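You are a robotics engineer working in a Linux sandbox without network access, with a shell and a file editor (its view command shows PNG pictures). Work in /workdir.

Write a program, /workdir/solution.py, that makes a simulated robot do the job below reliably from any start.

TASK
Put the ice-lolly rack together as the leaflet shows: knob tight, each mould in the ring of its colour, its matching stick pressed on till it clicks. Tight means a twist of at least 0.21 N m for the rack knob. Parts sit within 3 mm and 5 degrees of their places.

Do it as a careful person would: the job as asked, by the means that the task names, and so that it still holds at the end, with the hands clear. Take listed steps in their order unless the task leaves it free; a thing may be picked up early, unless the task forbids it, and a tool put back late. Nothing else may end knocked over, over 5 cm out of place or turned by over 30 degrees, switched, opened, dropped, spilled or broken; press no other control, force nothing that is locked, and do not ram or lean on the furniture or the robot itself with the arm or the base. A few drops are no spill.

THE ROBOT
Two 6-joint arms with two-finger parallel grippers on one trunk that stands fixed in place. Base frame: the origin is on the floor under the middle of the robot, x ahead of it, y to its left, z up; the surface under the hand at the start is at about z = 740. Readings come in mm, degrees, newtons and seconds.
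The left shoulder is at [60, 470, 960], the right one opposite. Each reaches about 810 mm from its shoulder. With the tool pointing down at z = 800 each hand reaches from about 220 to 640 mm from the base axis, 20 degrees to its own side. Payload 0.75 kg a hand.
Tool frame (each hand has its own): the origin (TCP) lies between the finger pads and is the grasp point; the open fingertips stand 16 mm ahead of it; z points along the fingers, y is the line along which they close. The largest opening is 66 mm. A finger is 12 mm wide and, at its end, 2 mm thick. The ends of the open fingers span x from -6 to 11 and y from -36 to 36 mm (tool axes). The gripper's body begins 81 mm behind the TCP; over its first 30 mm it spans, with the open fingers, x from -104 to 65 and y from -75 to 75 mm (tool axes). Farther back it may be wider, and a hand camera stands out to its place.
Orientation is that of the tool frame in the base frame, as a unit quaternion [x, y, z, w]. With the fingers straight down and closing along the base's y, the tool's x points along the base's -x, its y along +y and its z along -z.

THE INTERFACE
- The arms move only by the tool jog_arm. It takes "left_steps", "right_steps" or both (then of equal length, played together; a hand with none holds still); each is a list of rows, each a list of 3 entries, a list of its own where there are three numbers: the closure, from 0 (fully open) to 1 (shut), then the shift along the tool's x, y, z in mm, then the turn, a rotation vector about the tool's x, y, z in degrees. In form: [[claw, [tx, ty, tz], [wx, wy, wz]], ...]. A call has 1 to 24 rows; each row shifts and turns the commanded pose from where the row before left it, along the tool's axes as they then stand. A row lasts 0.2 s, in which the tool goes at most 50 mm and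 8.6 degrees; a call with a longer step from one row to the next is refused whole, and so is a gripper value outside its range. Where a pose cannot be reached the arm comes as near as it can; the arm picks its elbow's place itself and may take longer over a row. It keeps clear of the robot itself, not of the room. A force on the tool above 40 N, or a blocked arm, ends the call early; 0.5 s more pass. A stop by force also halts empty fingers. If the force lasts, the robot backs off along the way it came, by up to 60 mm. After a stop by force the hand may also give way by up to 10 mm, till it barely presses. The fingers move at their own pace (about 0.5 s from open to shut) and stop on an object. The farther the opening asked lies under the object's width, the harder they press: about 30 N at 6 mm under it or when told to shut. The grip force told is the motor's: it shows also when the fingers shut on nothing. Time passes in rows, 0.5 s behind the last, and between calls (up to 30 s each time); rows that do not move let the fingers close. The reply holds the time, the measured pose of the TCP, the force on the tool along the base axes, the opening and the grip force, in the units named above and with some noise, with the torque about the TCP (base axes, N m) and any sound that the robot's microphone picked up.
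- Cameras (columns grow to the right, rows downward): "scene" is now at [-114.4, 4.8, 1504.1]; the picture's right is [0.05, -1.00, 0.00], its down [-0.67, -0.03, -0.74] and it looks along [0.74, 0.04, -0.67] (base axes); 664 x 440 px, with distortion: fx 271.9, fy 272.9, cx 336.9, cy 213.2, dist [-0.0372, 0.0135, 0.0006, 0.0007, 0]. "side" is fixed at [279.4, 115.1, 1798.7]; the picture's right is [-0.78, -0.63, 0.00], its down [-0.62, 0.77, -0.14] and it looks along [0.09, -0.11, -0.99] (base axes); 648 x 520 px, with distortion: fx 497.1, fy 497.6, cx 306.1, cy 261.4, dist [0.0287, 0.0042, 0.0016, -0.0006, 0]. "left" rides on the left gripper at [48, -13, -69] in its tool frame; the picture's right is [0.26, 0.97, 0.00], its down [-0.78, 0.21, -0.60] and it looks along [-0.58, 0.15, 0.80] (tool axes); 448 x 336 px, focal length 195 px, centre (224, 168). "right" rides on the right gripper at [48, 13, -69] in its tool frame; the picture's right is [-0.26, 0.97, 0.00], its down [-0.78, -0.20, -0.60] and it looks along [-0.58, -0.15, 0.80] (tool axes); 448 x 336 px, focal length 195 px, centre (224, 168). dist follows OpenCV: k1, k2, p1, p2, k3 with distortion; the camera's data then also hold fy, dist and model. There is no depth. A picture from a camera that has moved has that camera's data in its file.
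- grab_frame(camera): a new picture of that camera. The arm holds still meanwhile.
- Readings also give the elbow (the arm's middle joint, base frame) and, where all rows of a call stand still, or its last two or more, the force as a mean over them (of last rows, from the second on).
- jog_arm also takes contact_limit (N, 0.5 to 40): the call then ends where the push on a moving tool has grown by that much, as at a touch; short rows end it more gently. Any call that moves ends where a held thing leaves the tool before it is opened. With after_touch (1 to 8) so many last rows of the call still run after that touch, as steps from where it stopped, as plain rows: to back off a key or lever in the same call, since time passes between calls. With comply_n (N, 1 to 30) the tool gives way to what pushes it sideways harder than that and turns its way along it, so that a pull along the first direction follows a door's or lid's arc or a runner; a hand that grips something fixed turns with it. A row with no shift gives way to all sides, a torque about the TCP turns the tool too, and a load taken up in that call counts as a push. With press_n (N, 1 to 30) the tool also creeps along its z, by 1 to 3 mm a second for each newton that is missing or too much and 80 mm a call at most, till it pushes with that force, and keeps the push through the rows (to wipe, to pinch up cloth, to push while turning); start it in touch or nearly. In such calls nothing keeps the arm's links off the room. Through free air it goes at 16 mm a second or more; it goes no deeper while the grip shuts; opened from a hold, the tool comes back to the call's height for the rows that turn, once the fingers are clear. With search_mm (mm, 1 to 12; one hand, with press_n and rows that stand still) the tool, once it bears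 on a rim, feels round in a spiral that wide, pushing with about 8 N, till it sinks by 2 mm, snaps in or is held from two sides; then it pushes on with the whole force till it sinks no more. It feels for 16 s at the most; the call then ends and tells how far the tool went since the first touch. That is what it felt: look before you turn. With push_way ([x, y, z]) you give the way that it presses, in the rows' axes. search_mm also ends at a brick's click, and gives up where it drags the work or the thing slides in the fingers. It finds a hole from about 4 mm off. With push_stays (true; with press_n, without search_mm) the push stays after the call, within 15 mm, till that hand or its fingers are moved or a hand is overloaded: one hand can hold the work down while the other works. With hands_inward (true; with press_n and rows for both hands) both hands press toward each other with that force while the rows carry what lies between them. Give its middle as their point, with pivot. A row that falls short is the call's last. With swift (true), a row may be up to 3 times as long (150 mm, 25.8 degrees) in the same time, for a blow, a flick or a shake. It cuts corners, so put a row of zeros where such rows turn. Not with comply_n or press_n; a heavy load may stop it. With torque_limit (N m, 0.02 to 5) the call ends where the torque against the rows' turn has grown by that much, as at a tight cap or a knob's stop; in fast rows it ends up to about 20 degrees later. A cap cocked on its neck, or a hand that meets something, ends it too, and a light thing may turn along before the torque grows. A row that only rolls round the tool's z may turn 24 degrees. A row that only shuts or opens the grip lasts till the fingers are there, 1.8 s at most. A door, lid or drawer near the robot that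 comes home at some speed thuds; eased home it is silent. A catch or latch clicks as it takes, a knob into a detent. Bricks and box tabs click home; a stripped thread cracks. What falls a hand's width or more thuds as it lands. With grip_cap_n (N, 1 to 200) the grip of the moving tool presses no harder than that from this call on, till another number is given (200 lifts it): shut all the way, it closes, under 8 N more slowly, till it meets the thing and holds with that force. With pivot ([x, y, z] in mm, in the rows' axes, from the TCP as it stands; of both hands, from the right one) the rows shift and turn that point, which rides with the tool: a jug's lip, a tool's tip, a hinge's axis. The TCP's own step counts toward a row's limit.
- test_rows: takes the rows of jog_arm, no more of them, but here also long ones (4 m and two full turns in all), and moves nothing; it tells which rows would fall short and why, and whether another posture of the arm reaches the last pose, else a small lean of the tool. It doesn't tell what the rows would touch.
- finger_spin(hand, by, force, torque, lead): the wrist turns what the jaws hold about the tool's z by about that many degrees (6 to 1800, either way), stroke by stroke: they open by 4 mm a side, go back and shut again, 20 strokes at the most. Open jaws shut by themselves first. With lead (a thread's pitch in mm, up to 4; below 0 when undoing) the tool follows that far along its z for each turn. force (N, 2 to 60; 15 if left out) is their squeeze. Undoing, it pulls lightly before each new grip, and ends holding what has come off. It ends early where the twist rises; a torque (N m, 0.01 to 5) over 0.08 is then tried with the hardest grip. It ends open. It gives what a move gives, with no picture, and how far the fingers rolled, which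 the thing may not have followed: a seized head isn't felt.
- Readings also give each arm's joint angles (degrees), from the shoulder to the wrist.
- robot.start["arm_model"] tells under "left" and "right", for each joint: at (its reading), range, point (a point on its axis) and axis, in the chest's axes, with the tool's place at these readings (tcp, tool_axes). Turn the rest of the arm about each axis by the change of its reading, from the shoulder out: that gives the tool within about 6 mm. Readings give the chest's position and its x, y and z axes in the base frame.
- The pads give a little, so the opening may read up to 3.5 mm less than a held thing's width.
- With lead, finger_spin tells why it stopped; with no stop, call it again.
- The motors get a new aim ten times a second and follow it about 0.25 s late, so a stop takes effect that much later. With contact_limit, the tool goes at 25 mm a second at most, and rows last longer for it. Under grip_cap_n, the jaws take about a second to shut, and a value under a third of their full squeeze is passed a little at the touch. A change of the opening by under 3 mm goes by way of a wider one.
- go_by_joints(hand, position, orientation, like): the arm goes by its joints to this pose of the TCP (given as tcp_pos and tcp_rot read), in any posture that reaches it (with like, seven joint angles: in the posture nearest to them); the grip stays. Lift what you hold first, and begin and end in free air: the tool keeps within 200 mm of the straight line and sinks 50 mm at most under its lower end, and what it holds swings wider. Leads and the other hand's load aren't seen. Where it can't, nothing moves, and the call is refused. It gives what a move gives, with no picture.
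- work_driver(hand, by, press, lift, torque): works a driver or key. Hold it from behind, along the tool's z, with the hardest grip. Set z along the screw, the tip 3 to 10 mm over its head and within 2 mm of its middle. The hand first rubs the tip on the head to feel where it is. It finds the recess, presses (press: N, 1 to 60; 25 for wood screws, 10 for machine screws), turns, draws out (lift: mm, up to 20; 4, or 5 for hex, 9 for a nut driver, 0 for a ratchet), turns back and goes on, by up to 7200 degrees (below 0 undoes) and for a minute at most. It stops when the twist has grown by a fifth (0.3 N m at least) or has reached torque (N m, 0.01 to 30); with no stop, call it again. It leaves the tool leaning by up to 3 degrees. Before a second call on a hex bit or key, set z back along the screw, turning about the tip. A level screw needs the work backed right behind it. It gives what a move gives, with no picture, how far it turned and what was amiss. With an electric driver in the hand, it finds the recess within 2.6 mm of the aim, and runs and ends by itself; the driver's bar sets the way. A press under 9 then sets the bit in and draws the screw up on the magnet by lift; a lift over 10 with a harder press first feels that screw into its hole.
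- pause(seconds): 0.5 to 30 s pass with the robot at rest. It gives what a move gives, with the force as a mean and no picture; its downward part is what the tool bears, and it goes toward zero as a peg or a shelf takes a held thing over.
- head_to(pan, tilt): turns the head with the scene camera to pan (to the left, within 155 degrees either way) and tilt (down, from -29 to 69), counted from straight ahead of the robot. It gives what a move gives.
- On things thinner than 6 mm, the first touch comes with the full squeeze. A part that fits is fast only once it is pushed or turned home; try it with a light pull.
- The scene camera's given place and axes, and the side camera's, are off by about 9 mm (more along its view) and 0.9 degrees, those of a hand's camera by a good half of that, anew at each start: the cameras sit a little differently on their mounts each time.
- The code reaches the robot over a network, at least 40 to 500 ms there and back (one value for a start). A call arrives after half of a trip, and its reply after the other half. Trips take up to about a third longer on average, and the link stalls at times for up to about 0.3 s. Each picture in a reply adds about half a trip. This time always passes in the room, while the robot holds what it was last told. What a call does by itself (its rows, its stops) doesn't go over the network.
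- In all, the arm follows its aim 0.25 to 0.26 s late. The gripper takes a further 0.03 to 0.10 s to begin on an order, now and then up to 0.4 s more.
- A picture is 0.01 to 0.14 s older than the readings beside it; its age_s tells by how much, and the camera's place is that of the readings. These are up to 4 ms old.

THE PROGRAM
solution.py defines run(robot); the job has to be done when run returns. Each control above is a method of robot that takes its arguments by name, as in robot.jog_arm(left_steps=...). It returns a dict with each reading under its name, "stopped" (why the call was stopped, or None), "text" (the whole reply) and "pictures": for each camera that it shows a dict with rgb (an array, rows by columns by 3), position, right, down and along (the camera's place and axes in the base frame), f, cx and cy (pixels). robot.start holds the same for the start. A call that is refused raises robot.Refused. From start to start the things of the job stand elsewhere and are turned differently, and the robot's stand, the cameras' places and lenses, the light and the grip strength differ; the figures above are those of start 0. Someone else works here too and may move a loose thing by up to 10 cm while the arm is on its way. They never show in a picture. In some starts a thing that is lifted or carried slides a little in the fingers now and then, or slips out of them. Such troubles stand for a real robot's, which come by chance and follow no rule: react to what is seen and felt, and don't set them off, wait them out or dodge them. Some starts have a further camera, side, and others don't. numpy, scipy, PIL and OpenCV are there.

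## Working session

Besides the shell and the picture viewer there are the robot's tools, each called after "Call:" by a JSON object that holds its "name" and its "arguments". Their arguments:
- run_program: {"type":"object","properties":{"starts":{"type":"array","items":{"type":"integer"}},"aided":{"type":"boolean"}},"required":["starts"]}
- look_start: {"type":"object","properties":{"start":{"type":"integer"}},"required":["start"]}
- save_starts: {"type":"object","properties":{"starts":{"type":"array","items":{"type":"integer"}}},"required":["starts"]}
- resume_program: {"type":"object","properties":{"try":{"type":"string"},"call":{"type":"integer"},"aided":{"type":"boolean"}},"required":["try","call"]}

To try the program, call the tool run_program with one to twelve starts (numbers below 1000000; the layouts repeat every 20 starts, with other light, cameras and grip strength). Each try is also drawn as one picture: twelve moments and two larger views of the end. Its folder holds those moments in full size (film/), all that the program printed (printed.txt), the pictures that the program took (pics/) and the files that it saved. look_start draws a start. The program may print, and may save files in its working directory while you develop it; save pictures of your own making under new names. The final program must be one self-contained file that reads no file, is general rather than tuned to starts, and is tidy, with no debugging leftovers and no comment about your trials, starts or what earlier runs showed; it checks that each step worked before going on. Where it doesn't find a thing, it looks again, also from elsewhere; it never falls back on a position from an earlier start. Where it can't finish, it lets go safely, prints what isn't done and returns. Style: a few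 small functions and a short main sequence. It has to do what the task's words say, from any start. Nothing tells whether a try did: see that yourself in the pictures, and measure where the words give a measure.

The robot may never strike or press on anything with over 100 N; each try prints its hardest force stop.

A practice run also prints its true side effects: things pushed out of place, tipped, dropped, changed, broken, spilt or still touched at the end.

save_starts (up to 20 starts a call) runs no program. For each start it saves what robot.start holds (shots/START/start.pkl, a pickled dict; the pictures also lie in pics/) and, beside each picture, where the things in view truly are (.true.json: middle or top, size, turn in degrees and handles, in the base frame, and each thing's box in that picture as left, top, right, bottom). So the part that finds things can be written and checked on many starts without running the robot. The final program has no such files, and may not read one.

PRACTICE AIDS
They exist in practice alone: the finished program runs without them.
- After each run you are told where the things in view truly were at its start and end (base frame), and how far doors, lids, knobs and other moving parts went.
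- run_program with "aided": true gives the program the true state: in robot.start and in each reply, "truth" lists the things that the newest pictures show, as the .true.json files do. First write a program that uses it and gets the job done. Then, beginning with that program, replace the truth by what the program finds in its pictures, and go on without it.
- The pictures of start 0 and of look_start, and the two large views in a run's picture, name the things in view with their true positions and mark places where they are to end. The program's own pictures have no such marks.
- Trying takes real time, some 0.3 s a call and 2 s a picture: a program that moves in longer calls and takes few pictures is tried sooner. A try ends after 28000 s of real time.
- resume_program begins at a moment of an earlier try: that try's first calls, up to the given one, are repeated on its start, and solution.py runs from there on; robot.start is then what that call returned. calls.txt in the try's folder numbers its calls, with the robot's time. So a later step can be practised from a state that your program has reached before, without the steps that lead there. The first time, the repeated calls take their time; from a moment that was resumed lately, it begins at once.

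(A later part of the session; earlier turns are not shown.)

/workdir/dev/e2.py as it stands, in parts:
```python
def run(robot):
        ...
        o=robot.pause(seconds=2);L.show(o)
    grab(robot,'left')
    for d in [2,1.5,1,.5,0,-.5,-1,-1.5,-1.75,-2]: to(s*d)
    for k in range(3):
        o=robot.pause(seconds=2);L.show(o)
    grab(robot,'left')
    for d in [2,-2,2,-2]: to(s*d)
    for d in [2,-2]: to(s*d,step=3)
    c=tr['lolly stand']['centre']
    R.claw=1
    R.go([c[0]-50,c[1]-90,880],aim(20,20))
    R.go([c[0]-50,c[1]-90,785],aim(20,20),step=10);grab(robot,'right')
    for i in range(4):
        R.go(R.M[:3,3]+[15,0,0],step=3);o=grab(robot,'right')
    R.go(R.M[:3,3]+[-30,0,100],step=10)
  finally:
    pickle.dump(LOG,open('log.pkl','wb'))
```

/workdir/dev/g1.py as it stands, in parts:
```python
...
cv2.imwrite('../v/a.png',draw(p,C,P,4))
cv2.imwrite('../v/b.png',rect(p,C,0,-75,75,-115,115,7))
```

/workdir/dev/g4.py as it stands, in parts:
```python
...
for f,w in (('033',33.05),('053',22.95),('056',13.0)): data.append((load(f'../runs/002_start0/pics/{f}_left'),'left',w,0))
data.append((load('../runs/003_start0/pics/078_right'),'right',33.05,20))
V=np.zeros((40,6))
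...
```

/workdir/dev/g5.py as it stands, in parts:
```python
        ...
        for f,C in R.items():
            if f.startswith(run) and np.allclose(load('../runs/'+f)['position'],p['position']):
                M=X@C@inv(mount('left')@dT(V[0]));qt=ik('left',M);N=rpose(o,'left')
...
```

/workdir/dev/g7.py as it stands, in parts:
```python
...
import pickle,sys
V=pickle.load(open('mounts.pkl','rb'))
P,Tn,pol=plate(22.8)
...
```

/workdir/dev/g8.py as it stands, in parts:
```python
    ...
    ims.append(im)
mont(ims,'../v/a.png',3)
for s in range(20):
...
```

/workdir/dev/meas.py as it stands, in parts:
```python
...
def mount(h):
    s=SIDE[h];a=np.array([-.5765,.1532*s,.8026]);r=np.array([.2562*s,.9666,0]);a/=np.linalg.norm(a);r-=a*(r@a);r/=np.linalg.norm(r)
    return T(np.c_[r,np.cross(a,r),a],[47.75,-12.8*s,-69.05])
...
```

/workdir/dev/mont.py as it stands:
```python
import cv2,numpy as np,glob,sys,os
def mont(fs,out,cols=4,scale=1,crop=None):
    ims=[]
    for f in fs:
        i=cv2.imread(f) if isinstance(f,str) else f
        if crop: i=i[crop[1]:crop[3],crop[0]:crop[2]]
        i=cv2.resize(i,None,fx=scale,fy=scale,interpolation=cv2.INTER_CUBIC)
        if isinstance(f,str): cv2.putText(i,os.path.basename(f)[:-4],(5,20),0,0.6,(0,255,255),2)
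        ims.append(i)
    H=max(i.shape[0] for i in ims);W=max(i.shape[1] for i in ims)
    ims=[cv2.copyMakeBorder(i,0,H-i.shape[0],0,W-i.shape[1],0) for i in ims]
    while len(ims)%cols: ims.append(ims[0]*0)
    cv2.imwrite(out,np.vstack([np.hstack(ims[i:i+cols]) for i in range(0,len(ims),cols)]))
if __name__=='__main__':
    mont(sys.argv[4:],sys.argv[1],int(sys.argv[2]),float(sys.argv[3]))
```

```bash
cd /workdir/dev; cat > p1_geometry.py <<'E'
"""Assembles the ice-lolly rack: plate, knob, six moulds, six sticks.

Lengths are in mm and angles in degrees. Poses are 4x4 matrices in the base frame.
The arms' readings are some degrees off, so the hand cameras fit the parts' outlines
and one Kalman filter keeps the parts' poses and the arms' errors together.
"""
import cv2
import numpy as np
from numpy.linalg import inv, norm
from scipy.ndimage import gaussian_filter1d, maximum_filter1d, minimum_filter1d
from scipy.spatial.transform import Rotation


class Trouble(Exception):
    """A step did not work."""


# ---------------------------------------------------------------- geometry

HAND_LENGTH, FOREARM = 199.7, 300.0
UPPER_ARM = np.array([60.0, 0.0, 300.0])
WRIST_TO_TOOL = np.array([[0.0, 0, 1], [0, 1, 0], [-1, 0, 0]])
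UP = np.array([0.0, 0.0, 1.0])


def turn(x=0.0, y=0.0, z=0.0):
    return cv2.Rodrigues(np.radians([x, y, z]))[0]


def turn_of(rotation):
    return Rotation.from_matrix(rotation).as_rotvec(degrees=True)


def pose(position=(0, 0, 0), rotation=np.eye(3)):
    matrix = np.eye(4)
    matrix[:3, :3], matrix[:3, 3] = rotation, position
    return matrix


def nudge(six):
    return pose(six[:3], turn(*six[3:]))


def apply(matrix, points):
    return np.asarray(points, float) @ matrix[:3, :3].T + matrix[:3, 3]


def raised(matrix, height):
    return pose(height * UP) @ matrix


def yaw_of(matrix):
    return np.degrees(np.arctan2(matrix[1, 0], matrix[0, 0]))


def aimed(position, yaw, lean):
    """A tool pose with the fingers down, leaning toward the direction yaw."""
    return pose(position, turn(z=yaw) @ turn(y=180 - lean))


def shoulder(side):
    return np.array([60.0, 470.0 * side, 960.0])


def forward(side, q):
    rotation = turn(z=-side * q[0]) @ turn(y=q[1])
    position = shoulder(side) + rotation @ UPPER_ARM
    rotation = rotation @ turn(y=q[2] - 90)
    position = position + FOREARM * rotation[:, 0]
    rotation = rotation @ turn(x=-side * q[3]) @ turn(y=q[4]) @ turn(x=-side * q[5])
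    return pose(position + HAND_LENGTH * rotation[:, 0], rotation @ WRIST_TO_TOOL)


def wrist_of(side, tool):
    return tool[:3, 3] - HAND_LENGTH * tool[:3, 2] - shoulder(side)


def inverse(side, tool):
    wrist = wrist_of(side, tool)
    span, upper = norm(wrist), norm(UPPER_ARM)
    if span >= upper + FOREARM:
        raise Trouble('a pose is out of reach')
    crank = np.arctan2(UPPER_ARM[0], UPPER_ARM[2])
    swing = np.arctan2(wrist[1], wrist[0])
    lift = np.arctan2(norm(wrist[:2]), wrist[2]) - crank
    lift -= np.arccos((upper ** 2 + span ** 2 - FOREARM ** 2) / (2 * upper * span))
    elbow = np.pi + crank - np.arccos((upper ** 2 + FOREARM ** 2 - span ** 2) / (2 * upper * FOREARM))
    swing, lift, elbow = np.degrees([swing, lift, elbow])
    rest = (turn(z=swing) @ turn(y=lift + elbow - 90)).T @ tool[:3, :3] @ WRIST_TO_TOOL.T
    roll, pitch, spin = Rotation.from_matrix(rest).as_euler('XYX', degrees=True)
    return np.array([-side * swing, lift, elbow, -side * roll, pitch, -side * spin])

E
cat > p2_shapes.py <<'E'

# ---------------------------------------------------------------- outlines
# An outline is an array (n, 3, 3): for each point its place, the edge's direction
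# and the direction out of the part, all in the part's own frame.

def edge(start, end, outward, count):
    start, end = np.array(start, float), np.array(end, float)
    places = start + (np.arange(count)[:, None] + 0.5) / count * (end - start)
    return np.stack(np.broadcast_arrays(places, (end - start) / norm(end - start), outward), 1)


def hoop(centre, radius, count, outward=(1, 0)):
    angle = np.linspace(0, 2 * np.pi, count, endpoint=False)
    radial = np.c_[np.cos(angle), np.sin(angle), np.zeros(count)]
    return np.stack([centre + radius * radial, np.cross(UP, radial), outward[0] * radial + outward[1] * UP], 1)


def rectangle(x, y):
    return np.concatenate([edge((s * x, -y, 0), (s * x, y, 0), (s, 0, 0), 36) for s in (1, -1)]
                          + [edge((-x, s * y, 0), (x, s * y, 0), (0, s, 0), 24) for s in (1, -1)])


def lathe(profile, eye):
    """The silhouette of a round part; profile lists (radius, height) from the top down."""
    profile = np.array(profile, float)
    steps = np.diff(profile, axis=0)
    normals = np.c_[-steps[:, 1], steps[:, 0]] / norm(steps, axis=1)[:, None]
    parts = []
    for (radius, height), above, below in zip(profile[1:], normals, normals[1:]):
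        if above[0] * below[1] - above[1] * below[0] < -0.3:
            rim = hoop(height * UP, radius, 36, (above + below) / norm(above + below))
            sight, radial = eye - rim[:, 0], np.cross(rim[:, 1], UP)
            facing = [(sight * (n[0] * radial + n[1] * UP)).sum(1) for n in (above, below)]
            parts.append(rim[facing[0] * facing[1] < 0])
    for top, bottom, normal in zip(profile, profile[1:], normals):
        cosine = (top[0] - normal[1] * (eye[2] - top[1]) / max(normal[0], 1e-6)) / max(norm(eye[:2]), 1e-6)
        if normal[0] > 0.8 and abs(cosine) < 1:
            for angle in np.arctan2(eye[1], eye[0]) + np.array([1, -1]) * np.arccos(cosine):
                radial = np.array([np.cos(angle), np.sin(angle), 0])
                ends = [radius * radial + height * UP for radius, height in (top, bottom)]
                parts.append(edge(*ends, radial, int(top[1] - bottom[1]) // 3 + 1))
    return np.concatenate(parts)


def fingers(width):
    """The edges of both fingers that the hand's own camera sees, in the tool frame."""
    parts = []
    for s in (1, -1):
        near, far = np.array([8.09, s * (width / 2 + 0.51), 16]), np.array([-2.09, s * (width / 2 + 0.35), 16])
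        back, face = np.array([0.197, s * 0.455, -1]), np.array([-0.344, s * 0.09, -1])
        parts += [edge(near + 1.5 * back, near + 26 * back, (1, 0, 0.2), 20),
                  edge(0.8 * near + 0.2 * far, 0.2 * near + 0.8 * far, (0, -s, 0.3), 8),
                  edge(far + 2 * face, far + 45 * face, (-0.6, -s * 0.8, 0), 20)]
    return np.concatenate(parts)


# Heights count from the table; a round part's origin is the middle of its top.
TABLE = 740.0
RINGS = {'purple': (42, -66), 'blue': (42, 0), 'green': (42, 66),
         'yellow': (-42, -66), 'orange': (-42, 0), 'red': (-42, 66)}
STAND = rectangle(70, 105)
PLATE = np.concatenate([rectangle(66, 105)] + [hoop((*ring, 0), 22.8, 30, (-1, 0)) for ring in RINGS.values()])
KNOB = [(0, 0), (14, 0), (14, -15), (0, -15)]
MOULD = [(0, 0), (17, 0), (12, -82), (0, -82)]
STICK = [(0, 0), (7, 0), (7, -4), (5.7, -8), (5.7, -36), (20, -36), (20, -44), (0, -44)]

E
cat > p3_vision.py <<'E'

# ---------------------------------------------------------------- vision

# hue, half the hue's range, least saturation
HUES = {'red': (3, 12, 0.45), 'orange': (23, 8, 0.68), 'yellow': (45, 9, 0.58), 'green': (112, 35, 0.28),
        'teal': (176, 18, 0.3), 'blue': (215, 20, 0.32), 'purple': (275, 30, 0.24)}


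def ramp(value, width):
    return np.clip(0.5 + value / width, 0, 1)


def likeness(rgb, colour):
    """How well each pixel fits a colour, from 0 to 1."""
    hue, saturation, value = np.moveaxis(cv2.cvtColor(rgb, cv2.COLOR_RGB2HSV), -1, 0)
    if colour == 'black':
        return ramp(85 - value, 40)
    if colour == 'white':
        return ramp(0.22 - saturation, 0.14) * ramp(value - 75, 30)
    middle, spread, least = HUES[colour]
    away = np.abs((hue - middle + 180) % 360 - 180)
    return ramp(spread - away, spread / 2) * ramp(saturation - least, 0.16) * ramp(value - 25, 15)


def sample(image, pixels):
    flat = pixels.reshape(len(pixels), -1, 2).astype(np.float32)
    return cv2.remap(image, flat, None, cv2.INTER_LINEAR).reshape(pixels.shape[:-1] + image.shape[2:])


class Picture:
    def __init__(self, data):
        self.data = data
        self.rgb = cv2.GaussianBlur(np.asarray(data['rgb'], np.float32), (0, 0), 0.5)
        self.camera = pose(data['position'], np.c_[data['right'], data['down'], data['along']])

    def project(self, points):
        """Pixels of points given in the camera's frame."""
        data = self.data
        flat = points[..., :2] / np.maximum(points[..., 2:], 5)
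        if 'dist' in data:
            square = (flat ** 2).sum(-1, keepdims=True)
            flat = flat * (1 + data['dist'][0] * square + data['dist'][1] * square ** 2)
        return flat * (data['f'], data.get('fy', data['f'])) + (data['cx'] - 0.5, data['cy'] - 0.5)

    def seek(self, place, outline, colour, span, swing=0):
        """The shift and turn in a part's own plane at which its outline fits best, and that fit."""
        like = likeness(self.rgb, colour)
        outline = outline[::len(outline) // 100 + 1]
        x, y = np.meshgrid(*[np.arange(-s, s + 1, 3.0) for s in np.broadcast_to(span, 2)], indexing='ij')
        shifts = np.c_[x.ravel(), y.ravel(), np.zeros(x.size)]
        best = (np.zeros(6), -1.0)
        for yaw in np.arange(-swing, swing + 1, 3):
            sides = [outline[:, 0] + depth * outline[:, 2] for depth in (-3, 3.5)]
            inside, outside = [sample(like, self.project(apply(place, shifts[:, None] + side @ turn(z=yaw).T)))
                               for side in sides]
            fit = (inside * (1 - outside)).mean(1)
            if fit.max() > best[1]:
                best = (np.r_[shifts[fit.argmax()], 0, 0, yaw], fit.max())
        return best

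    def edges(self, place, outline, colour, reach):
        """For each outline point: the edge found near it, its normal, if it was found, if it is in view."""
        pixel, ahead, beyond = (self.project(apply(place, outline[:, 0] + step))
                                for step in (0, 0.1 * outline[:, 1], 0.1 * outline[:, 2]))
        along = (ahead - pixel) / (norm(ahead - pixel, axis=1, keepdims=True) + 1e-9)
        normal = along[:, ::-1] * (-1, 1)
        normal *= np.sign(((beyond - pixel) * normal).sum(1, keepdims=True))
        offsets = np.arange(-reach - 4, reach + 4.1, 0.5)
        line = pixel[:, None] + offsets[:, None] * normal[:, None]
        rgb = sum(sample(self.rgb, line + k * along[:, None]) for k in (-1, 0, 1)) / 3
        slope = norm(gaussian_filter1d(rgb, 1.2, axis=1, order=1), axis=2)
        like, bright = likeness(rgb, colour), rgb.max(2)
        inside = np.roll(maximum_filter1d(like, 5, axis=1), 5, 1)
        outside = np.roll(minimum_filter1d(like, 3, axis=1), -4, 1)
        clear = (np.roll(maximum_filter1d(bright, 5, axis=1), -6, 1) > 50) | (colour == 'black')
        peak = (slope >= np.roll(slope, 1, 1)) & (slope > np.roll(slope, -1, 1)) & (np.abs(offsets) <= reach)
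        score = slope * (peak & clear & (inside - outside > 0.3)) * np.exp(-(offsets / reach) ** 2)
        rows, best = np.arange(len(pixel)), np.clip(score.argmax(1), 1, len(offsets) - 2)
        before, at, after = (slope[rows, best + k] for k in (-1, 0, 1))
        offset = offsets[best] + 0.25 * (before - after) / np.minimum(before - 2 * at + after, -1e-6)
        framed = (np.abs(pixel / self.rgb.shape[1::-1] - 0.5) < 0.485).all(1)
        found = framed & (score[rows, best] > 2)
        return pixel + offset[:, None] * normal, normal, found, found | framed & clear[:, len(offsets) // 2]

E
cat > lib.py <<'E'
import glob,json,pickle,sys,os
_d=os.path.dirname(os.path.abspath(__file__))
for _f in sorted(glob.glob(_d+'/p[0-9]_*.py')): exec(compile(open(_f).read(),_f,'exec'))
from mont import mont
np.set_printoptions(precision=2,suppress=True,linewidth=200)
def load(f):
    p=json.load(open(f+'.json'));p['rgb']=cv2.imread(f+'.png')[...,::-1].copy();return p
def dots(im,u,s,col,r=14):
    for v in (u+.5)*s-.5:
        if np.abs(v).max()<1e4: cv2.circle(im,(int(v[0]*16),int(v[1]*16)),r,col,-1,cv2.LINE_AA,4)
def big(p,s): return cv2.resize(np.ascontiguousarray(p['rgb'][...,::-1]),None,fx=s,fy=s,interpolation=cv2.INTER_CUBIC)
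def nominal(s):
    a=np.array([-.5765,.1532*s,.8026]);r=np.array([.2562*s,.9666,0]);a/=norm(a);r-=a*(r@a);r/=norm(r)
    return pose([47.75,-12.8*s,-69.05],np.c_[r,np.cross(a,r),a])
E
cat > g10.py <<'E'
from lib import *
from scipy.optimize import least_squares
V=pickle.load(open('mounts.pkl','rb'))
def fit(pic,place,ol,col,reaches=(16,10,6,4,3,2,2)):
    for R in reaches:
        e,n,g,v=pic.edges(place,ol,col,R)
        r=least_squares(lambda x:np.r_[((pic.project(apply(place@nudge(x),ol[g,0]))-e[g])*n[g]).sum(1),x*[.03,.03,.03,.1,.1,.1]],np.zeros(6),loss='cauchy',f_scale=R/5)
        place=place@nudge(r.x)
    return place,g.sum(),v.sum(),np.median(np.abs(r.fun))
if __name__=='__main__':
  ims=[];out={}
  for f in ['030_left','032_left','034_left','037_left','058_right','060_right']:
    p=load('../runs/003_start0/pics/'+f);pic=Picture(p);v=V[0 if 'left' in f else 20]
    C=pic.camera@nudge(np.r_[v[:3],np.degrees(v[3:])])
    place=inv(C)@pose([490,-4,748],turn(z=-1))
    d,sc=pic.seek(place,STAND,'white',30,9);place=place@nudge(d)
    place,g,vv,res=fit(pic,place,STAND,'white');print(f,d,round(sc,2),g,vv,round(res,2),(C@place)[:3,3],turn_of((C@place)[:3,:3]));out[f]=place
    im=big(p,2);dots(im,pic.project(apply(place,STAND[:,0])),2,(0,255,0))
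    eye=inv(place)[:3,3]
    for y,r,h in((90,3,55),(0,3,60),(-90,4.5,55)):
        ol=lathe([(0,h),(r,h),(r,40),(9,40),(9,0),(0,0)],eye-[0,y,0]);dots(im,pic.project(apply(place,ol[:,0]+[0,y,0])),2,(0,0,255),8)
    ims.append(im)
  pickle.dump(out,open('standposes.pkl','wb'))
  mont(ims,'../v/a.png',2)
E
python3 g10.py
```

```text
030_left [ 6.  9.  0.  0.  0. -3.] 0.51 71 74 0.05 [496.57   3.54 745.04] [ 3.84 -1.95 -1.87]
032_left [ 3.  6.  0.  0.  0. -3.] 0.46 76 80 0.06 [495.04   1.76 744.97] [ 3.77 -2.13 -2.12]
034_left [9. 6. 0. 0. 0. 0.] 0.37 55 66 0.09 [494.86  -0.49 745.75] [ 3.64 -2.31 -2.29]
037_left [18.  0.  0.  0.  0.  0.] 0.33 39 53 0.1 [479.8   -7.21 751.99] [ 6.22 -4.8   1.34]
058_right [ 9.  3.  0.  0.  0. -3.] 0.54 92 102 0.06 [492.7   -1.64 755.28] [ 0.6  -0.45 -2.51]
060_right [ 9.  3.  0.  0.  0. -3.] 0.48 72 80 0.07 [492.85  -0.41 754.6 ] [ 0.4  -0.48 -2.55]
```

View /workdir/v/a.png

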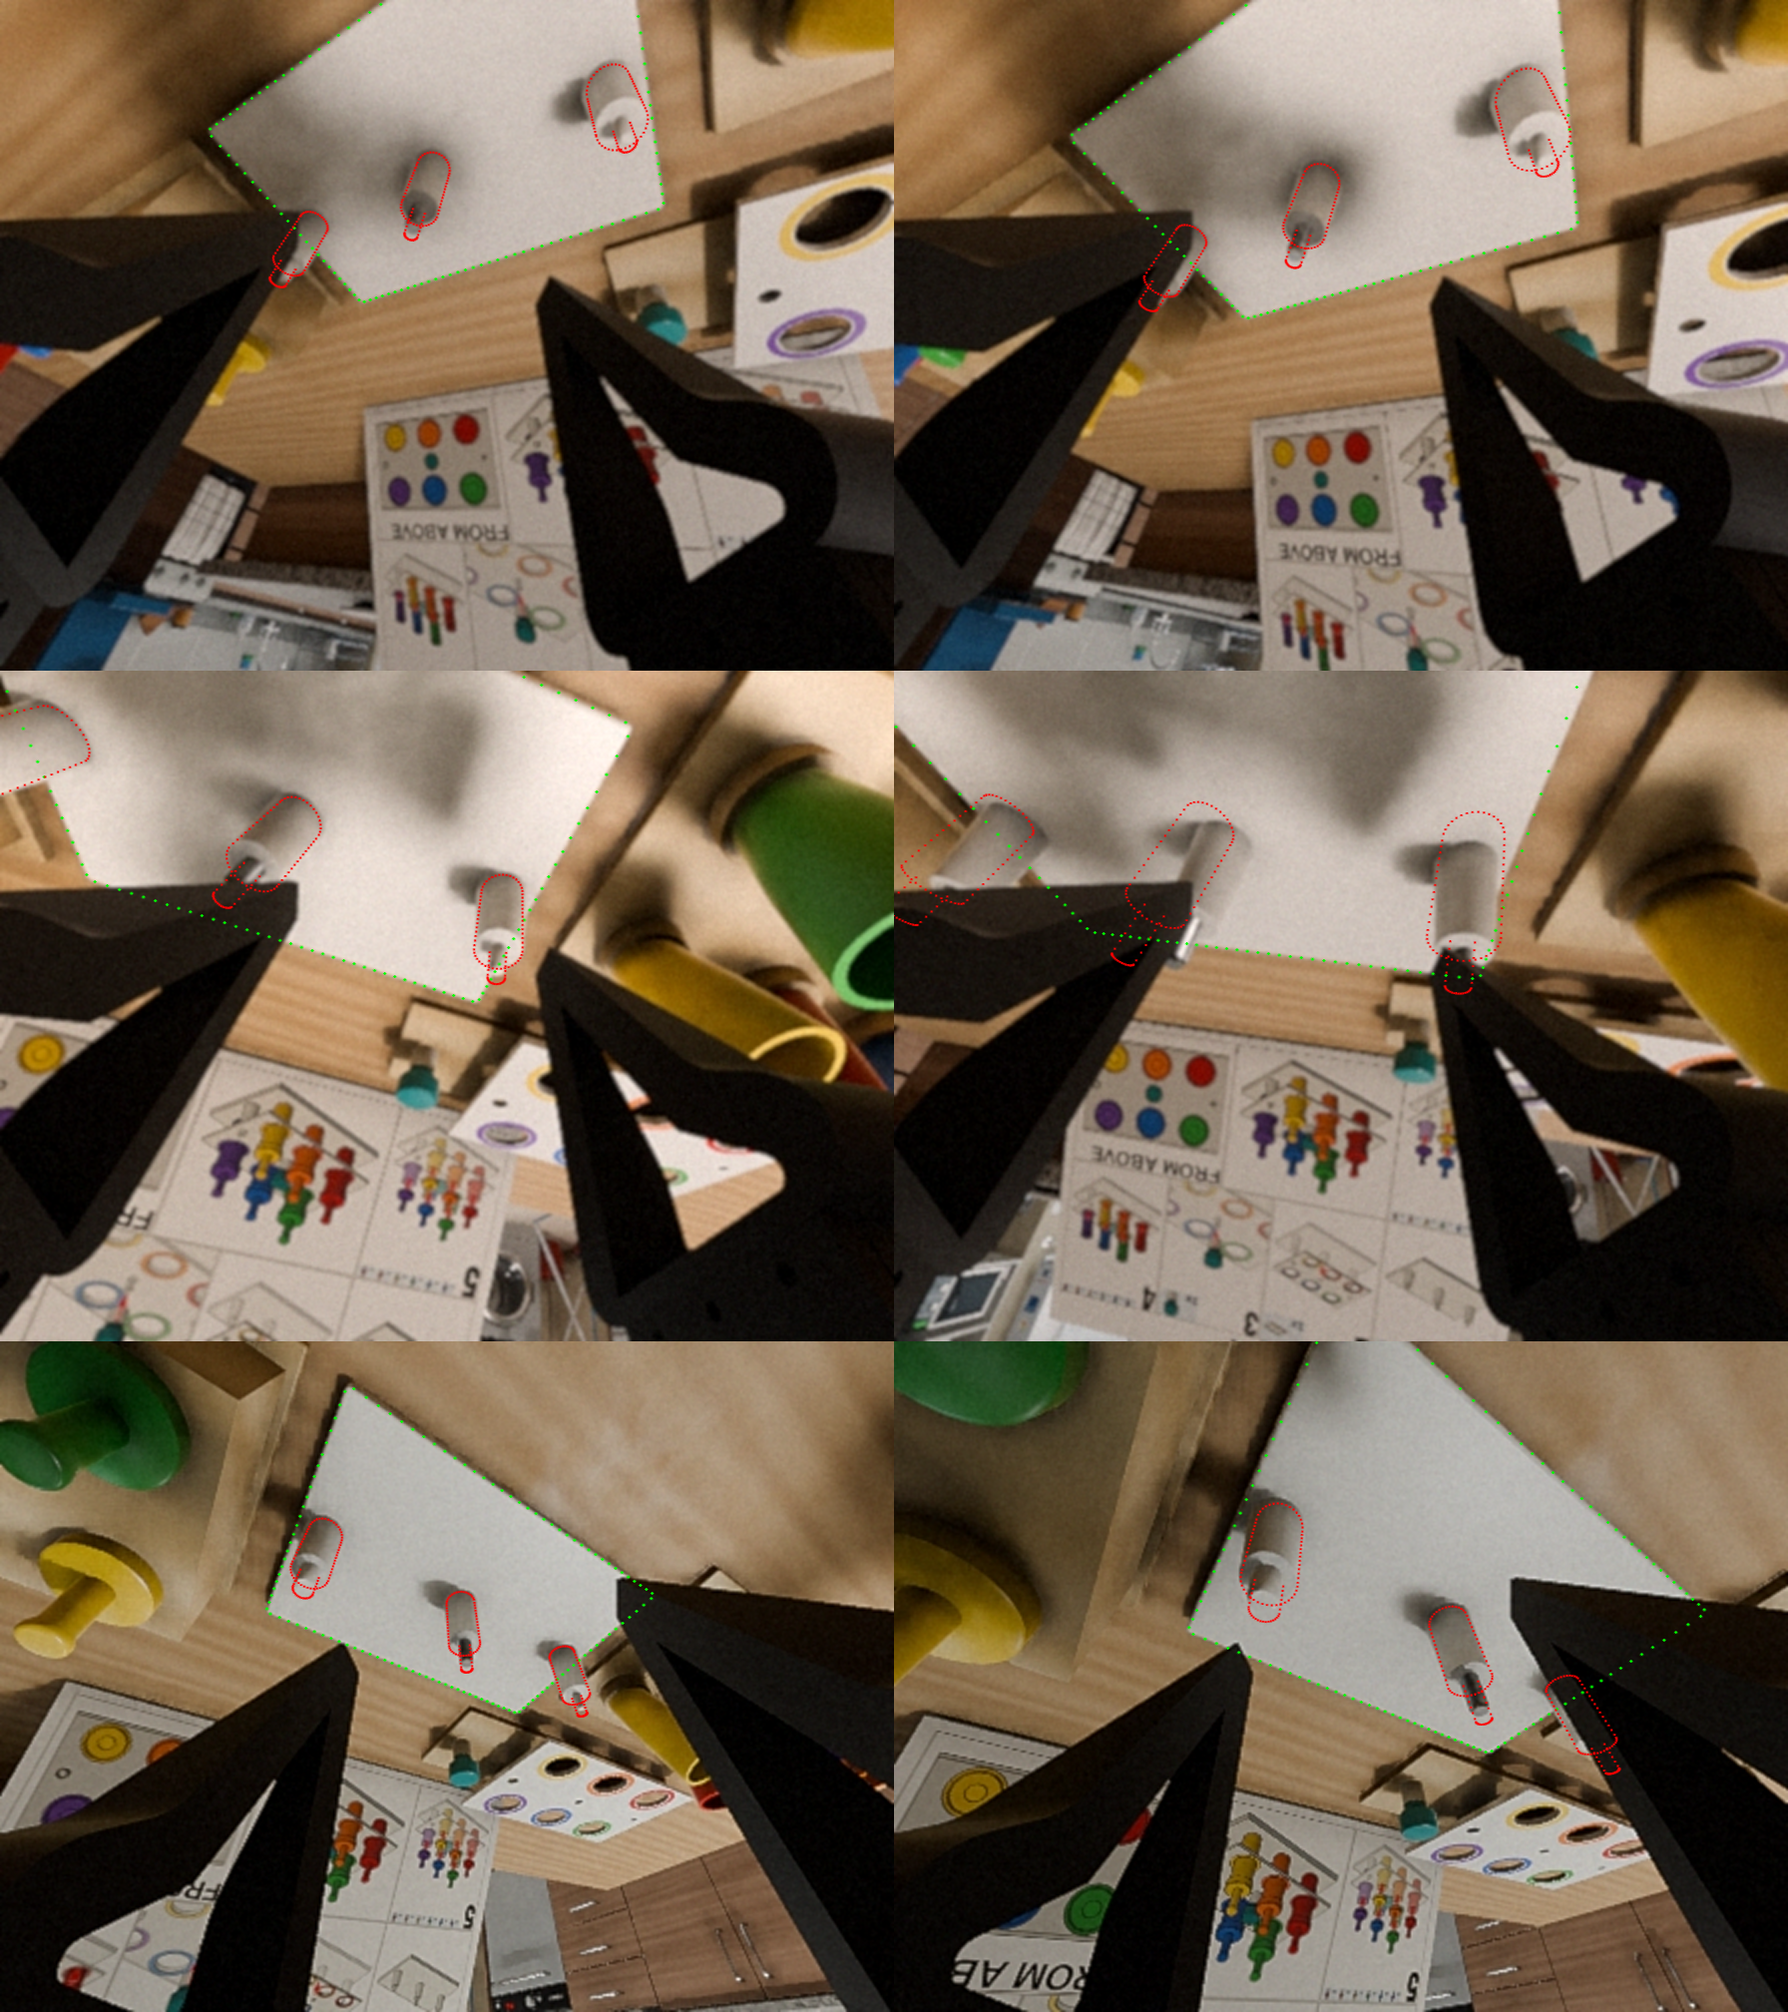

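```bash
cd /workdir/dev; cat > g11.py <<'E'
from lib import *
S=pickle.load(open('standposes.pkl','rb'))
def sideview(pic,place,c,z0,z1,w=14,s=7,grid=5):
    eye=inv(place)[:3,3]-c;u=np.cross(UP,eye);u/=norm(u)
    Z,U=np.meshgrid(np.arange(z1,z0,-1/s),np.arange(-w,w,1/s),indexing='ij')
    px=pic.project(apply(place,c+U[...,None]*u+Z[...,None]*UP)).astype(np.float32)
    im=cv2.remap(pic.data['rgb'],px,None,cv2.INTER_CUBIC)[...,::-1].copy()
    for z in range(int(np.ceil(z0/grid))*grid,int(z1),grid):
        y=int((z1-z)*s);cv2.line(im,(0,y),(8,y),(0,255,255),1);cv2.putText(im,str(z),(9,y+4),0,.35,(0,255,255),1);cv2.line(im,(w*s-3,y),(w*s+3,y),(0,0,255),1)
    for k in range(-w,w): cv2.line(im,((k+w)*s,0),((k+w)*s,10 if k%5==0 else 4),(0,255,255),1)
    cv2.putText(im,'%d'%np.degrees(np.arctan2(eye[2]-45,norm(eye[:2]))),(2*w*s-30,30),0,.5,(0,255,0),1)
    return im
if __name__=='__main__':
  ims=[]
  for f,y in (('034_left',90),('032_left',90),('058_right',90),('060_right',0),('058_right',0),('034_left',0),('060_right',-90)):
    pic=Picture(load('../runs/003_start0/pics/'+f));ims.append(sideview(pic,S[f],np.array([0,y,0.]),-8,68))
  mont(ims,'../v/a.png',7)
  P='../runs/003_start0/pics/'
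  a=cv2.imread(P+'064_right.png')[150:260,190:270];b=cv2.imread(P+'062_right.png')[80:190,165:245];c=cv2.imread(P+'043_left.png')[100:210,105:285];d=cv2.imread(P+'024_left.png')[70:180,165:245]
  cv2.imwrite('../v/b.png',cv2.resize(np.hstack([a,b,c,d]),None,fx=4,fy=4,interpolation=cv2.INTER_CUBIC))
E
python3 g11.py
```

```text
(no output)
```

View /workdir/v/a.png

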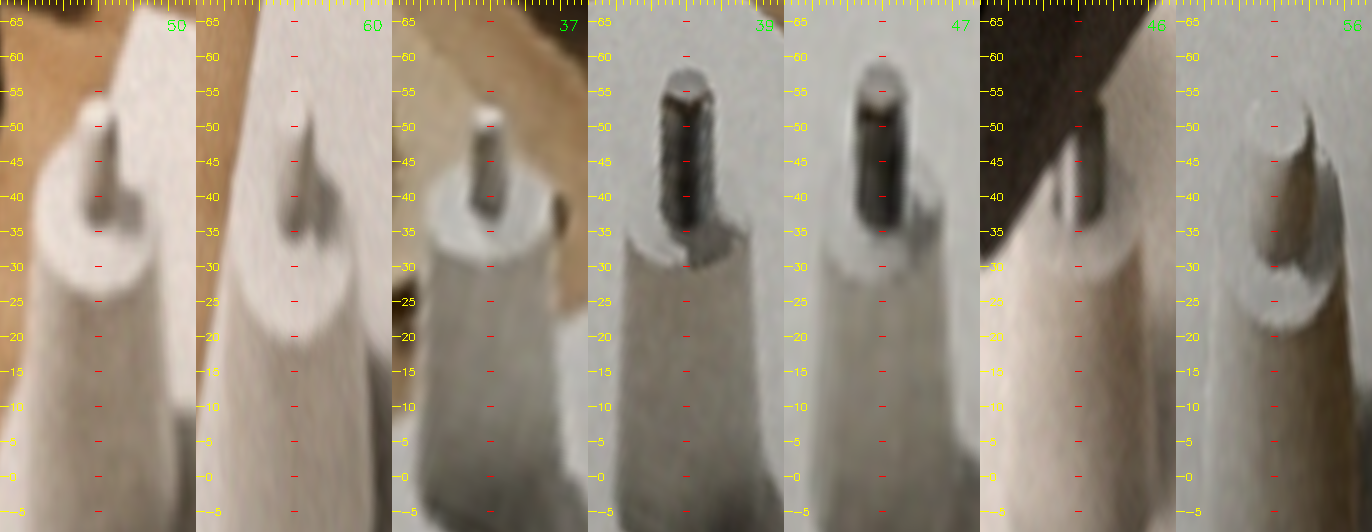

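View /workdir/v/b.png

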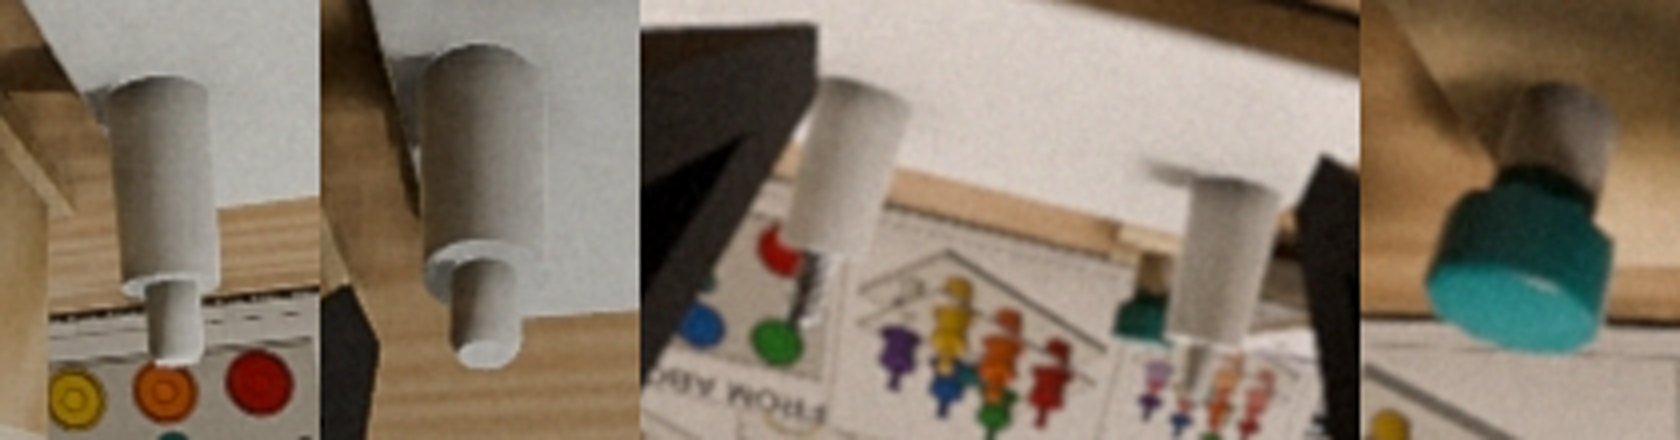

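```bash
cd /workdir/dev; cat > p4_belief.py <<'E'

# ---------------------------------------------------------------- what is known

class Belief:
    """Small unknown offsets with their joint covariance, in slots of six."""

    def __init__(self, slots=24):
        self.x, self.cov, self.used = np.zeros(6 * slots), np.eye(6 * slots), 0

    def slot(self, spread):
        indices = np.arange(self.used, self.used + 6)
        self.used += 6
        self.reset(indices, spread)
        return indices

    def reset(self, indices, spread):
        self.x[indices] = self.cov[indices] = self.cov[:, indices] = 0
        self.loosen(indices, spread)

    def loosen(self, indices, spread):
        self.cov[indices, indices] += np.square(spread)

    def adopt(self, indices, values, cov):
        """Takes new values and covariance for some offsets; the others follow."""
        prior = self.cov[np.ix_(indices, indices)]
        gain = self.cov[:, indices] @ inv(prior)
        self.x += gain @ (values - self.x[indices])
        self.cov -= gain @ (prior - cov) @ gain.T
        self.cov = (self.cov + self.cov.T) / 2


def standing(shift, yaw=0.1):
    """The spread of a part that stands upright at a known height."""
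    return (shift, shift, 0.2, 0.05, 0.05, yaw)


class Part:
    """A thing with a pose: in the base frame, or in the tool frame while a hand holds it."""

    def __init__(self, belief, name, colour, shape, top):
        self.belief, self.name, self.colour, self.shape, self.top = belief, name, colour, shape, top
        self.round = isinstance(shape, list)
        self.slot, self.base, self.held = belief.slot(1), np.eye(4), False

    def put(self, base, spread, held=False):
        self.base, self.held = base, held
        self.belief.reset(self.slot, spread)

    def pose(self, x=None):
        return self.base @ nudge((self.belief.x if x is None else x)[self.slot])

    def outline(self, place):
        return lathe(self.shape, inv(place)[:3, 3]) if self.round else self.shape


def fit_outlines(belief, picture, parts, free, place_of, start, reach):
    """Moves the offsets `free` till the parts' outlines lie on the picture's edges."""
    x, prior = start.copy(), inv(belief.cov[np.ix_(free, free)])

    def pixels(x):
        return picture.project(np.concatenate([apply(place, outline[:, 0])
                                               for place, outline in zip(place_of(x), outlines)]))

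    for reach in np.geomspace(reach, 2, 5):
        places = place_of(x)
        outlines = [part.outline(place) for part, place in zip(parts, places)]
        seen = [picture.edges(place, outline, part.colour, reach)
                for part, place, outline in zip(parts, places, outlines)]
        target, normal, found, _ = map(np.concatenate, zip(*seen))
        at = pixels(x)
        slopes = np.stack([((pixels(x + 0.01 * unit) - at) * normal).sum(1) / 0.01
                           for unit in np.eye(len(x))[free]], 1)
        miss, step = ((target - at) * normal).sum(1), np.zeros(len(free))
        for softness in (1, 0.5, 0.25, 0.25):
            weight = found / (1 + ((miss - slopes @ step) / (softness * reach)) ** 2) ** 2 / 1.2 ** 2
            cov = inv(prior + slopes.T @ (weight[:, None] * slopes))
            step = cov @ (slopes.T @ (weight * miss) + prior @ (belief.x - x)[free])
        x[free] += step
    agree = np.split(found & (np.abs(miss - slopes @ step) < 1), np.cumsum([len(o) for o in outlines])[:-1])
    return x, cov, [hits.sum() / max(view.sum(), 24) for hits, (_, _, _, view) in zip(agree, seen)]

E
cat > g12.py <<'E'
from lib import *
from g11 import sideview
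V=pickle.load(open('mounts.pkl','rb'))
B=Belief()
class A:
    def __init__(s,side):
        s.side=side;s.off=B.slot(2.5);s.cam=B.slot((.3,.3,.5,.3,.3,.3));v=V[0 if side>0 else 20];s.mount=nominal(side)@nudge(np.r_[v[:3],np.degrees(v[3:])]);s.q=None
arms={'left':A(1),'right':A(-1)};slack=B.slot(1)
tr={t['name']:t for t in json.load(open('../shots/0/pics/000_scene.true.json'))}
parts={}
def add(n,col,shape,top,t):
    p=Part(B,n,col,shape,top);p.put(pose([*tr[t]['centre'][:2],top],turn(z=0 if p.round else tr[t]['yaw']+90)),standing(4,.1 if p.round else 2));parts[n]=p
add('stand','white',STAND,752,'lolly stand');add('plate','white',PLATE,773,'lolly rack plate');add('knob','teal',KNOB,786,'rack knob')
for c in RINGS: add(c+' m',c,MOULD,830,c+' lolly mould');add(c+' s',c,STICK,852,c+' lolly stick')
M=[c+' m' for c in RINGS];S=[c+' s' for c in RINGS]
seq=[(f'{i:03d}_left',['plate','knob']) for i in (4,6,8,10,13,15,18,21)]+[(f'{i:03d}_left',['stand','knob']) for i in (30,32,34,37,39,41)]+[(f'{i:03d}_left',['stand','knob']+M) for i in (48,52,54)]+[(f'{i:03d}_right',['stand','knob','yellow s','green s']) for i in (58,60,62)]+[(f'{i:03d}_right',['stand']+S) for i in (68,72,74)]
ims=[];sv=[]
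for f,names in seq:
    p=load('../runs/003_start0/pics/'+f);pic=Picture(p);a=arms[f[4:]];q=inverse(a.side,pic.camera@inv(nominal(a.side)))
    first=a.q is None
    if not first: B.loosen(a.off,0.03*np.sqrt(np.abs(q-a.q).max()))
    a.q=q;B.reset(slack,(.3,.3,.3,.1,.1,.1))
    ps=[parts[n] for n in names]
    def place_of(x):
        C=inv(forward(a.side,q+x[a.off])@a.mount@nudge(x[a.cam]+x[slack]));return [C@t.pose(x) for t in ps]
    x0=B.x.copy()
    if first:
        d,sc=pic.seek(place_of(x0)[0],ps[0].shape,'white',30,9);x0[ps[0].slot]+=d
    free=np.concatenate([a.off,a.cam,slack]+[t.slot for t in ps])
    before=forward(a.side,q+B.x[a.off]);b0=place_of(B.x)
    x,cov,fr=fit_outlines(B,pic,ps,free,place_of,x0,14)
    B.adopt(free,x[free],cov)
    d=inv(before)@forward(a.side,q+B.x[a.off])
    print(f,np.array(fr),'off',B.x[a.off],'d',d[:3,3],turn_of(d[:3,:3]),'rel',(place_of(B.x)[0]-b0[0])[:3,3])
    im=big(p,1.4)
    for t,pl in zip(ps,place_of(B.x)):
        ol=t.outline(pl);e,n,g,v=pic.edges(pl,ol,t.colour,2);u=pic.project(apply(pl,ol[:,0]));dots(im,u[g],1.4,(0,255,0));dots(im,u[~g],1.4,(0,0,255))
        if (f[:3],t.name) in (('052','green m'),('054','green m'),('054','purple m'),('048','red m'),('072','green s'),('074','blue s'),('068','green s'),('021','knob')): sv.append(sideview(pic,pl,np.zeros(3),-90,12,w=23,s=5))
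    if f[:3] in('021','048','052','054','068','072'): ims.append(im)
for n,t in parts.items(): print(n,t.pose()[:3,3],B.x[t.slot][[0,1,5]],np.sqrt(np.diag(B.cov))[t.slot][:2])
print(B.x[arms['left'].cam],B.x[arms['right'].cam])
mont(ims,'../v/a.png',3);mont(sv,'../v/b.png',8)
E
time python3 g12.py
```

```text
Traceback (most recent call last):
  File "/workdir/dev/g12.py", line 9, in <module>
    tr={t['name']:t for t in json.load(open('../shots/0/pics/000_scene.true.json'))}
        ~^^^^^^^^
TypeError: string indices must be integers, not 'str'

real	0m0.523s
user	0m0.638s
sys	0m0.084s
```

View /workdir/v/a.png

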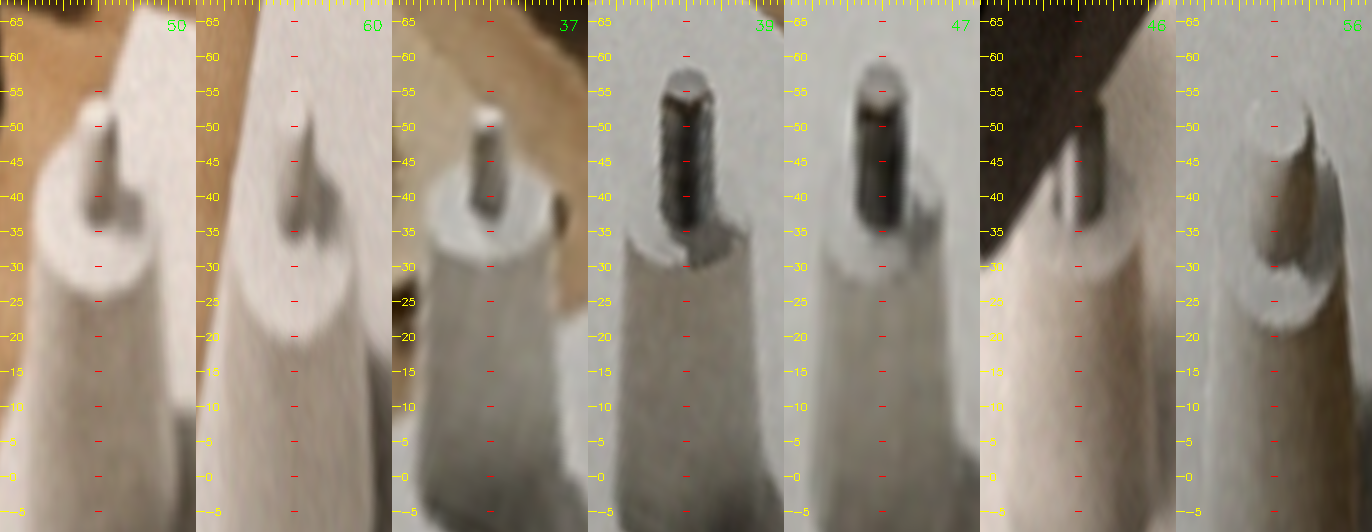

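View /workdir/v/b.png

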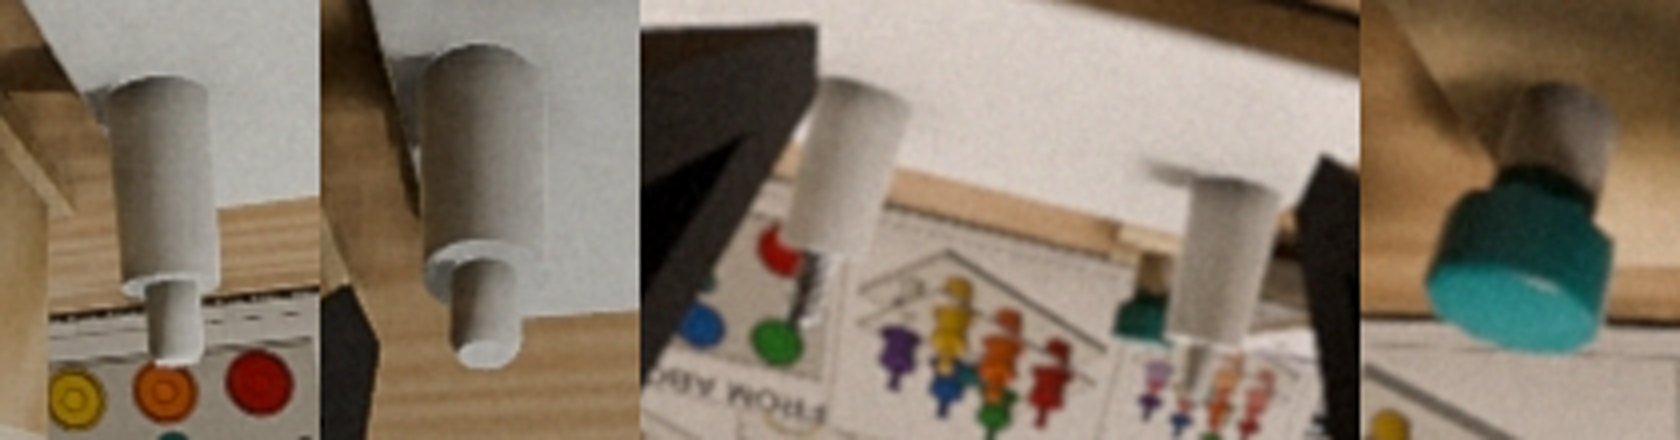

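```bash
cd /workdir/dev; sed -i "s/true.json'))}/true.json'))['things']}/" g12.py; time python3 g12.py
```

```text
004_left [0.82 0.54] off [-1.34 -0.76  0.94  4.26 -0.81 -0.87] d [ 0.66 -1.73 -3.14] [ 4.12  1.17 -0.9 ] rel [7.81 4.35 4.56]
006_left [0.89 0.45] off [-1.41 -0.53  0.72  4.39 -0.88 -1.18] d [-0.81  0.1   1.18] [ 0.15 -0.    0.22] rel [-0.69  1.14 -0.61]
008_left [0.95 0.  ] off [-1.38 -0.71  0.95  4.43 -1.2  -0.92] d [-0.32 -0.65 -0.7 ] [ 0.14 -0.23 -0.24] rel [ 0.58 -0.7   0.51]
010_left [0.85 0.  ] off [-1.32 -0.73  1.03  4.43 -1.25 -0.65] d [ 0.16 -0.62  0.16] [ 0.02  0.   -0.22] rel [0.37 0.52 0.26]
013_left [0.84 0.4 ] off [-1.38 -0.67  0.99  4.48 -1.27 -0.73] d [0.19 0.4  0.43] [ 0.04 -0.03  0.01] rel [-0.49  0.32 -0.18]
015_left [0.9  0.17] off [-1.35 -0.57  0.89  4.45 -1.23 -0.84] d [-0.12 -0.    0.52] [0.03 0.04 0.15] rel [ 0.22  0.33 -0.43]
018_left [0.88 0.  ] off [-1.34 -0.59  0.82  4.5  -1.17 -0.79] d [ 0.22 -0.18 -0.59] [ 0.04  0.04 -0.04] rel [-0.3  -0.13  0.64]
021_left [0.86 0.12] off [-1.33 -0.59  0.77  4.39 -1.25 -0.91] d [-0.59  0.08 -0.21] [-0.07 -0.13  0.19] rel [-0.07 -1.05 -0.4 ]
030_left [0.96 0.5 ] off [-1.35 -1.05  1.25  4.47 -1.46 -0.74] d [ 0.18 -0.18 -2.25] [ 0.07 -0.19 -0.21] rel [-0.15  0.47  4.44]
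032_left [0.94 0.38] off [-1.3  -1.05  1.21  4.47 -1.43 -0.72] d [-0.06 -0.5  -0.08] [ 0.02 -0.    0.02] rel [0.68 0.01 0.09]
034_left [0.8  0.38] off [-1.29 -1.04  1.1   4.39 -1.34 -0.66] d [-0.37 -0.13 -0.41] [-0.03 -0.06 -0.03] rel [ 0.22 -0.53  0.15]
037_left [0.75 0.38] off [-1.29 -0.8   0.66  4.37 -1.11 -0.67] d [-0.99 -0.42  0.57] [-0.08 -0.02 -0.01] rel [ 0.41 -0.23 -0.79]
039_left [0.74 0.4 ] off [-1.28 -0.75  0.57  4.41 -1.11 -0.74] d [-0.03 -0.48  0.07] [0.05 0.   0.04] rel [0.67 0.27 0.14]
041_left [0.7  0.31] off [-1.31 -0.72  0.43  4.42 -1.   -0.79] d [-0.68 -0.01 -0.05] [-0.04 -0.03 -0.01] rel [ 0.29 -0.59 -0.48]
048_left [0.93 0.31 0.06 0.38 0.36 0.11 0.58 0.36] off [-1.29 -1.07  1.    4.44 -1.09 -0.88] d [ 1.97  1.46 -0.15] [-0.09  0.12  0.08] rel [-0.39  0.98  0.52]
052_left [0.71 0.38 0.21 0.04 0.44 0.03 0.49 0.55] off [-1.14 -1.01  0.68  4.23 -0.94 -0.85] d [-0.91 -1.89 -0.78] [ 0.08 -0.22  0.22] rel [ 2.35 -0.99  0.98]
054_left [0.25 0.   0.27 0.28 0.15 0.28 0.44 0.27] off [-1.19 -1.03  0.75  4.21 -1.06 -0.75] d [0.12 0.17 0.09] [ 0.07  0.04 -0.11] rel [ 0.04 -0.23  0.14]
058_right [0.9  0.5  0.55 0.55] off [-0.46  0.3  -0.23  0.36  0.78 -2.21] d [ 1.97 -3.42  1.66] [-0.19  0.87 -1.62] rel [ 2.45  3.98 -0.48]
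060_right [0.95 0.21 0.48 0.54] off [-0.5   0.26 -0.22  0.45  0.77 -2.28] d [-0.1  -0.12 -0.29] [-0.07 -0.04  0.01] rel [ 0.02 -0.48  0.09]
062_right [0.53 0.   0.45 0.17] off [-0.44  0.32 -0.33  0.41  0.81 -2.19] d [-0.05  0.54  0.03] [ 0.01 -0.03  0.02] rel [-0.55 -0.02  0.08]
068_right [0.85 0.84 0.72 0.54 0.7  0.04 0.66] off [-0.43  0.26 -0.23  0.25  0.74 -2.16] d [-0.11 -0.43 -0.05] [ 0.09 -0.12 -0.03] rel [ 0.76 -0.25 -0.24]
072_right [0.8  0.76 0.56 0.72 0.49 0.21 0.65] off [-0.58  0.31 -0.19  0.3   0.64 -2.04] d [-0.16 -0.83  0.82] [0.04 0.07 0.25] rel [ 0.69 -0.31 -1.4 ]
074_right [0.25 0.1  0.47 0.38 0.76 0.52 0.76] off [-0.53  0.25 -0.14  0.31  0.88 -1.9 ] d [-0.33 -0.55 -0.39] [ 0.15 -0.14  0.12] rel [ 0.44 -1.65 -0.94]
stand [490.89  -4.39 751.88] [ 0.89 -0.37  0.18] [0.9  0.88]
plate [628.41 227.61 773.1 ] [ 1.41 -2.39 -0.02] [0.85 1.09]
knob [629.65  83.43 785.99] [ 2.65 -1.57  0.  ] [1.   1.04]
purple m [427.1  230.51 830.03] [0.1  0.51 0.  ] [1.08 1.01]
purple s [ 520.18 -238.1   852.02] [ 1.18 -1.1   0.  ] [1.25 0.96]
blue m [497.23 299.56 830.  ] [ 0.23 -0.44  0.  ] [1.34 1.15]
blue s [ 448.94 -234.93  852.02] [-0.06 -1.93 -0.  ] [1.11 0.91]
green m [428.32 159.27 830.03] [ 1.32 -0.73 -0.  ] [0.94 0.89]
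green s [ 452.56 -164.26  852.09] [ 0.56 -1.26  0.  ] [1.02 0.88]
yellow m [500.25 161.84 830.  ] [ 3.25  1.84 -0.  ] [2.9  1.09]
yellow s [ 523.63 -167.61  851.93] [ 1.63 -0.61 -0.  ] [1.09 0.91]
orange m [424.71 294.58 830.  ] [-2.29 -5.42  0.  ] [1.07 1.  ]
orange s [ 514.19 -309.38  851.97] [-1.81 -2.38 -0.  ] [1.9  1.37]
red m [501.61 230.75 829.95] [4.61 0.75 0.  ] [1.42 1.03]
red s [ 445.72 -305.54  852.01] [-0.28 -2.54  0.  ] [1.23 1.02]
[ 0.1  -0.17 -0.14  0.01 -0.13 -0.16] [-0.04 -0.02  0.11 -0.    0.16  0.13]
real	0m6.244s
user	0m10.512s
sys	0m0.180s
```

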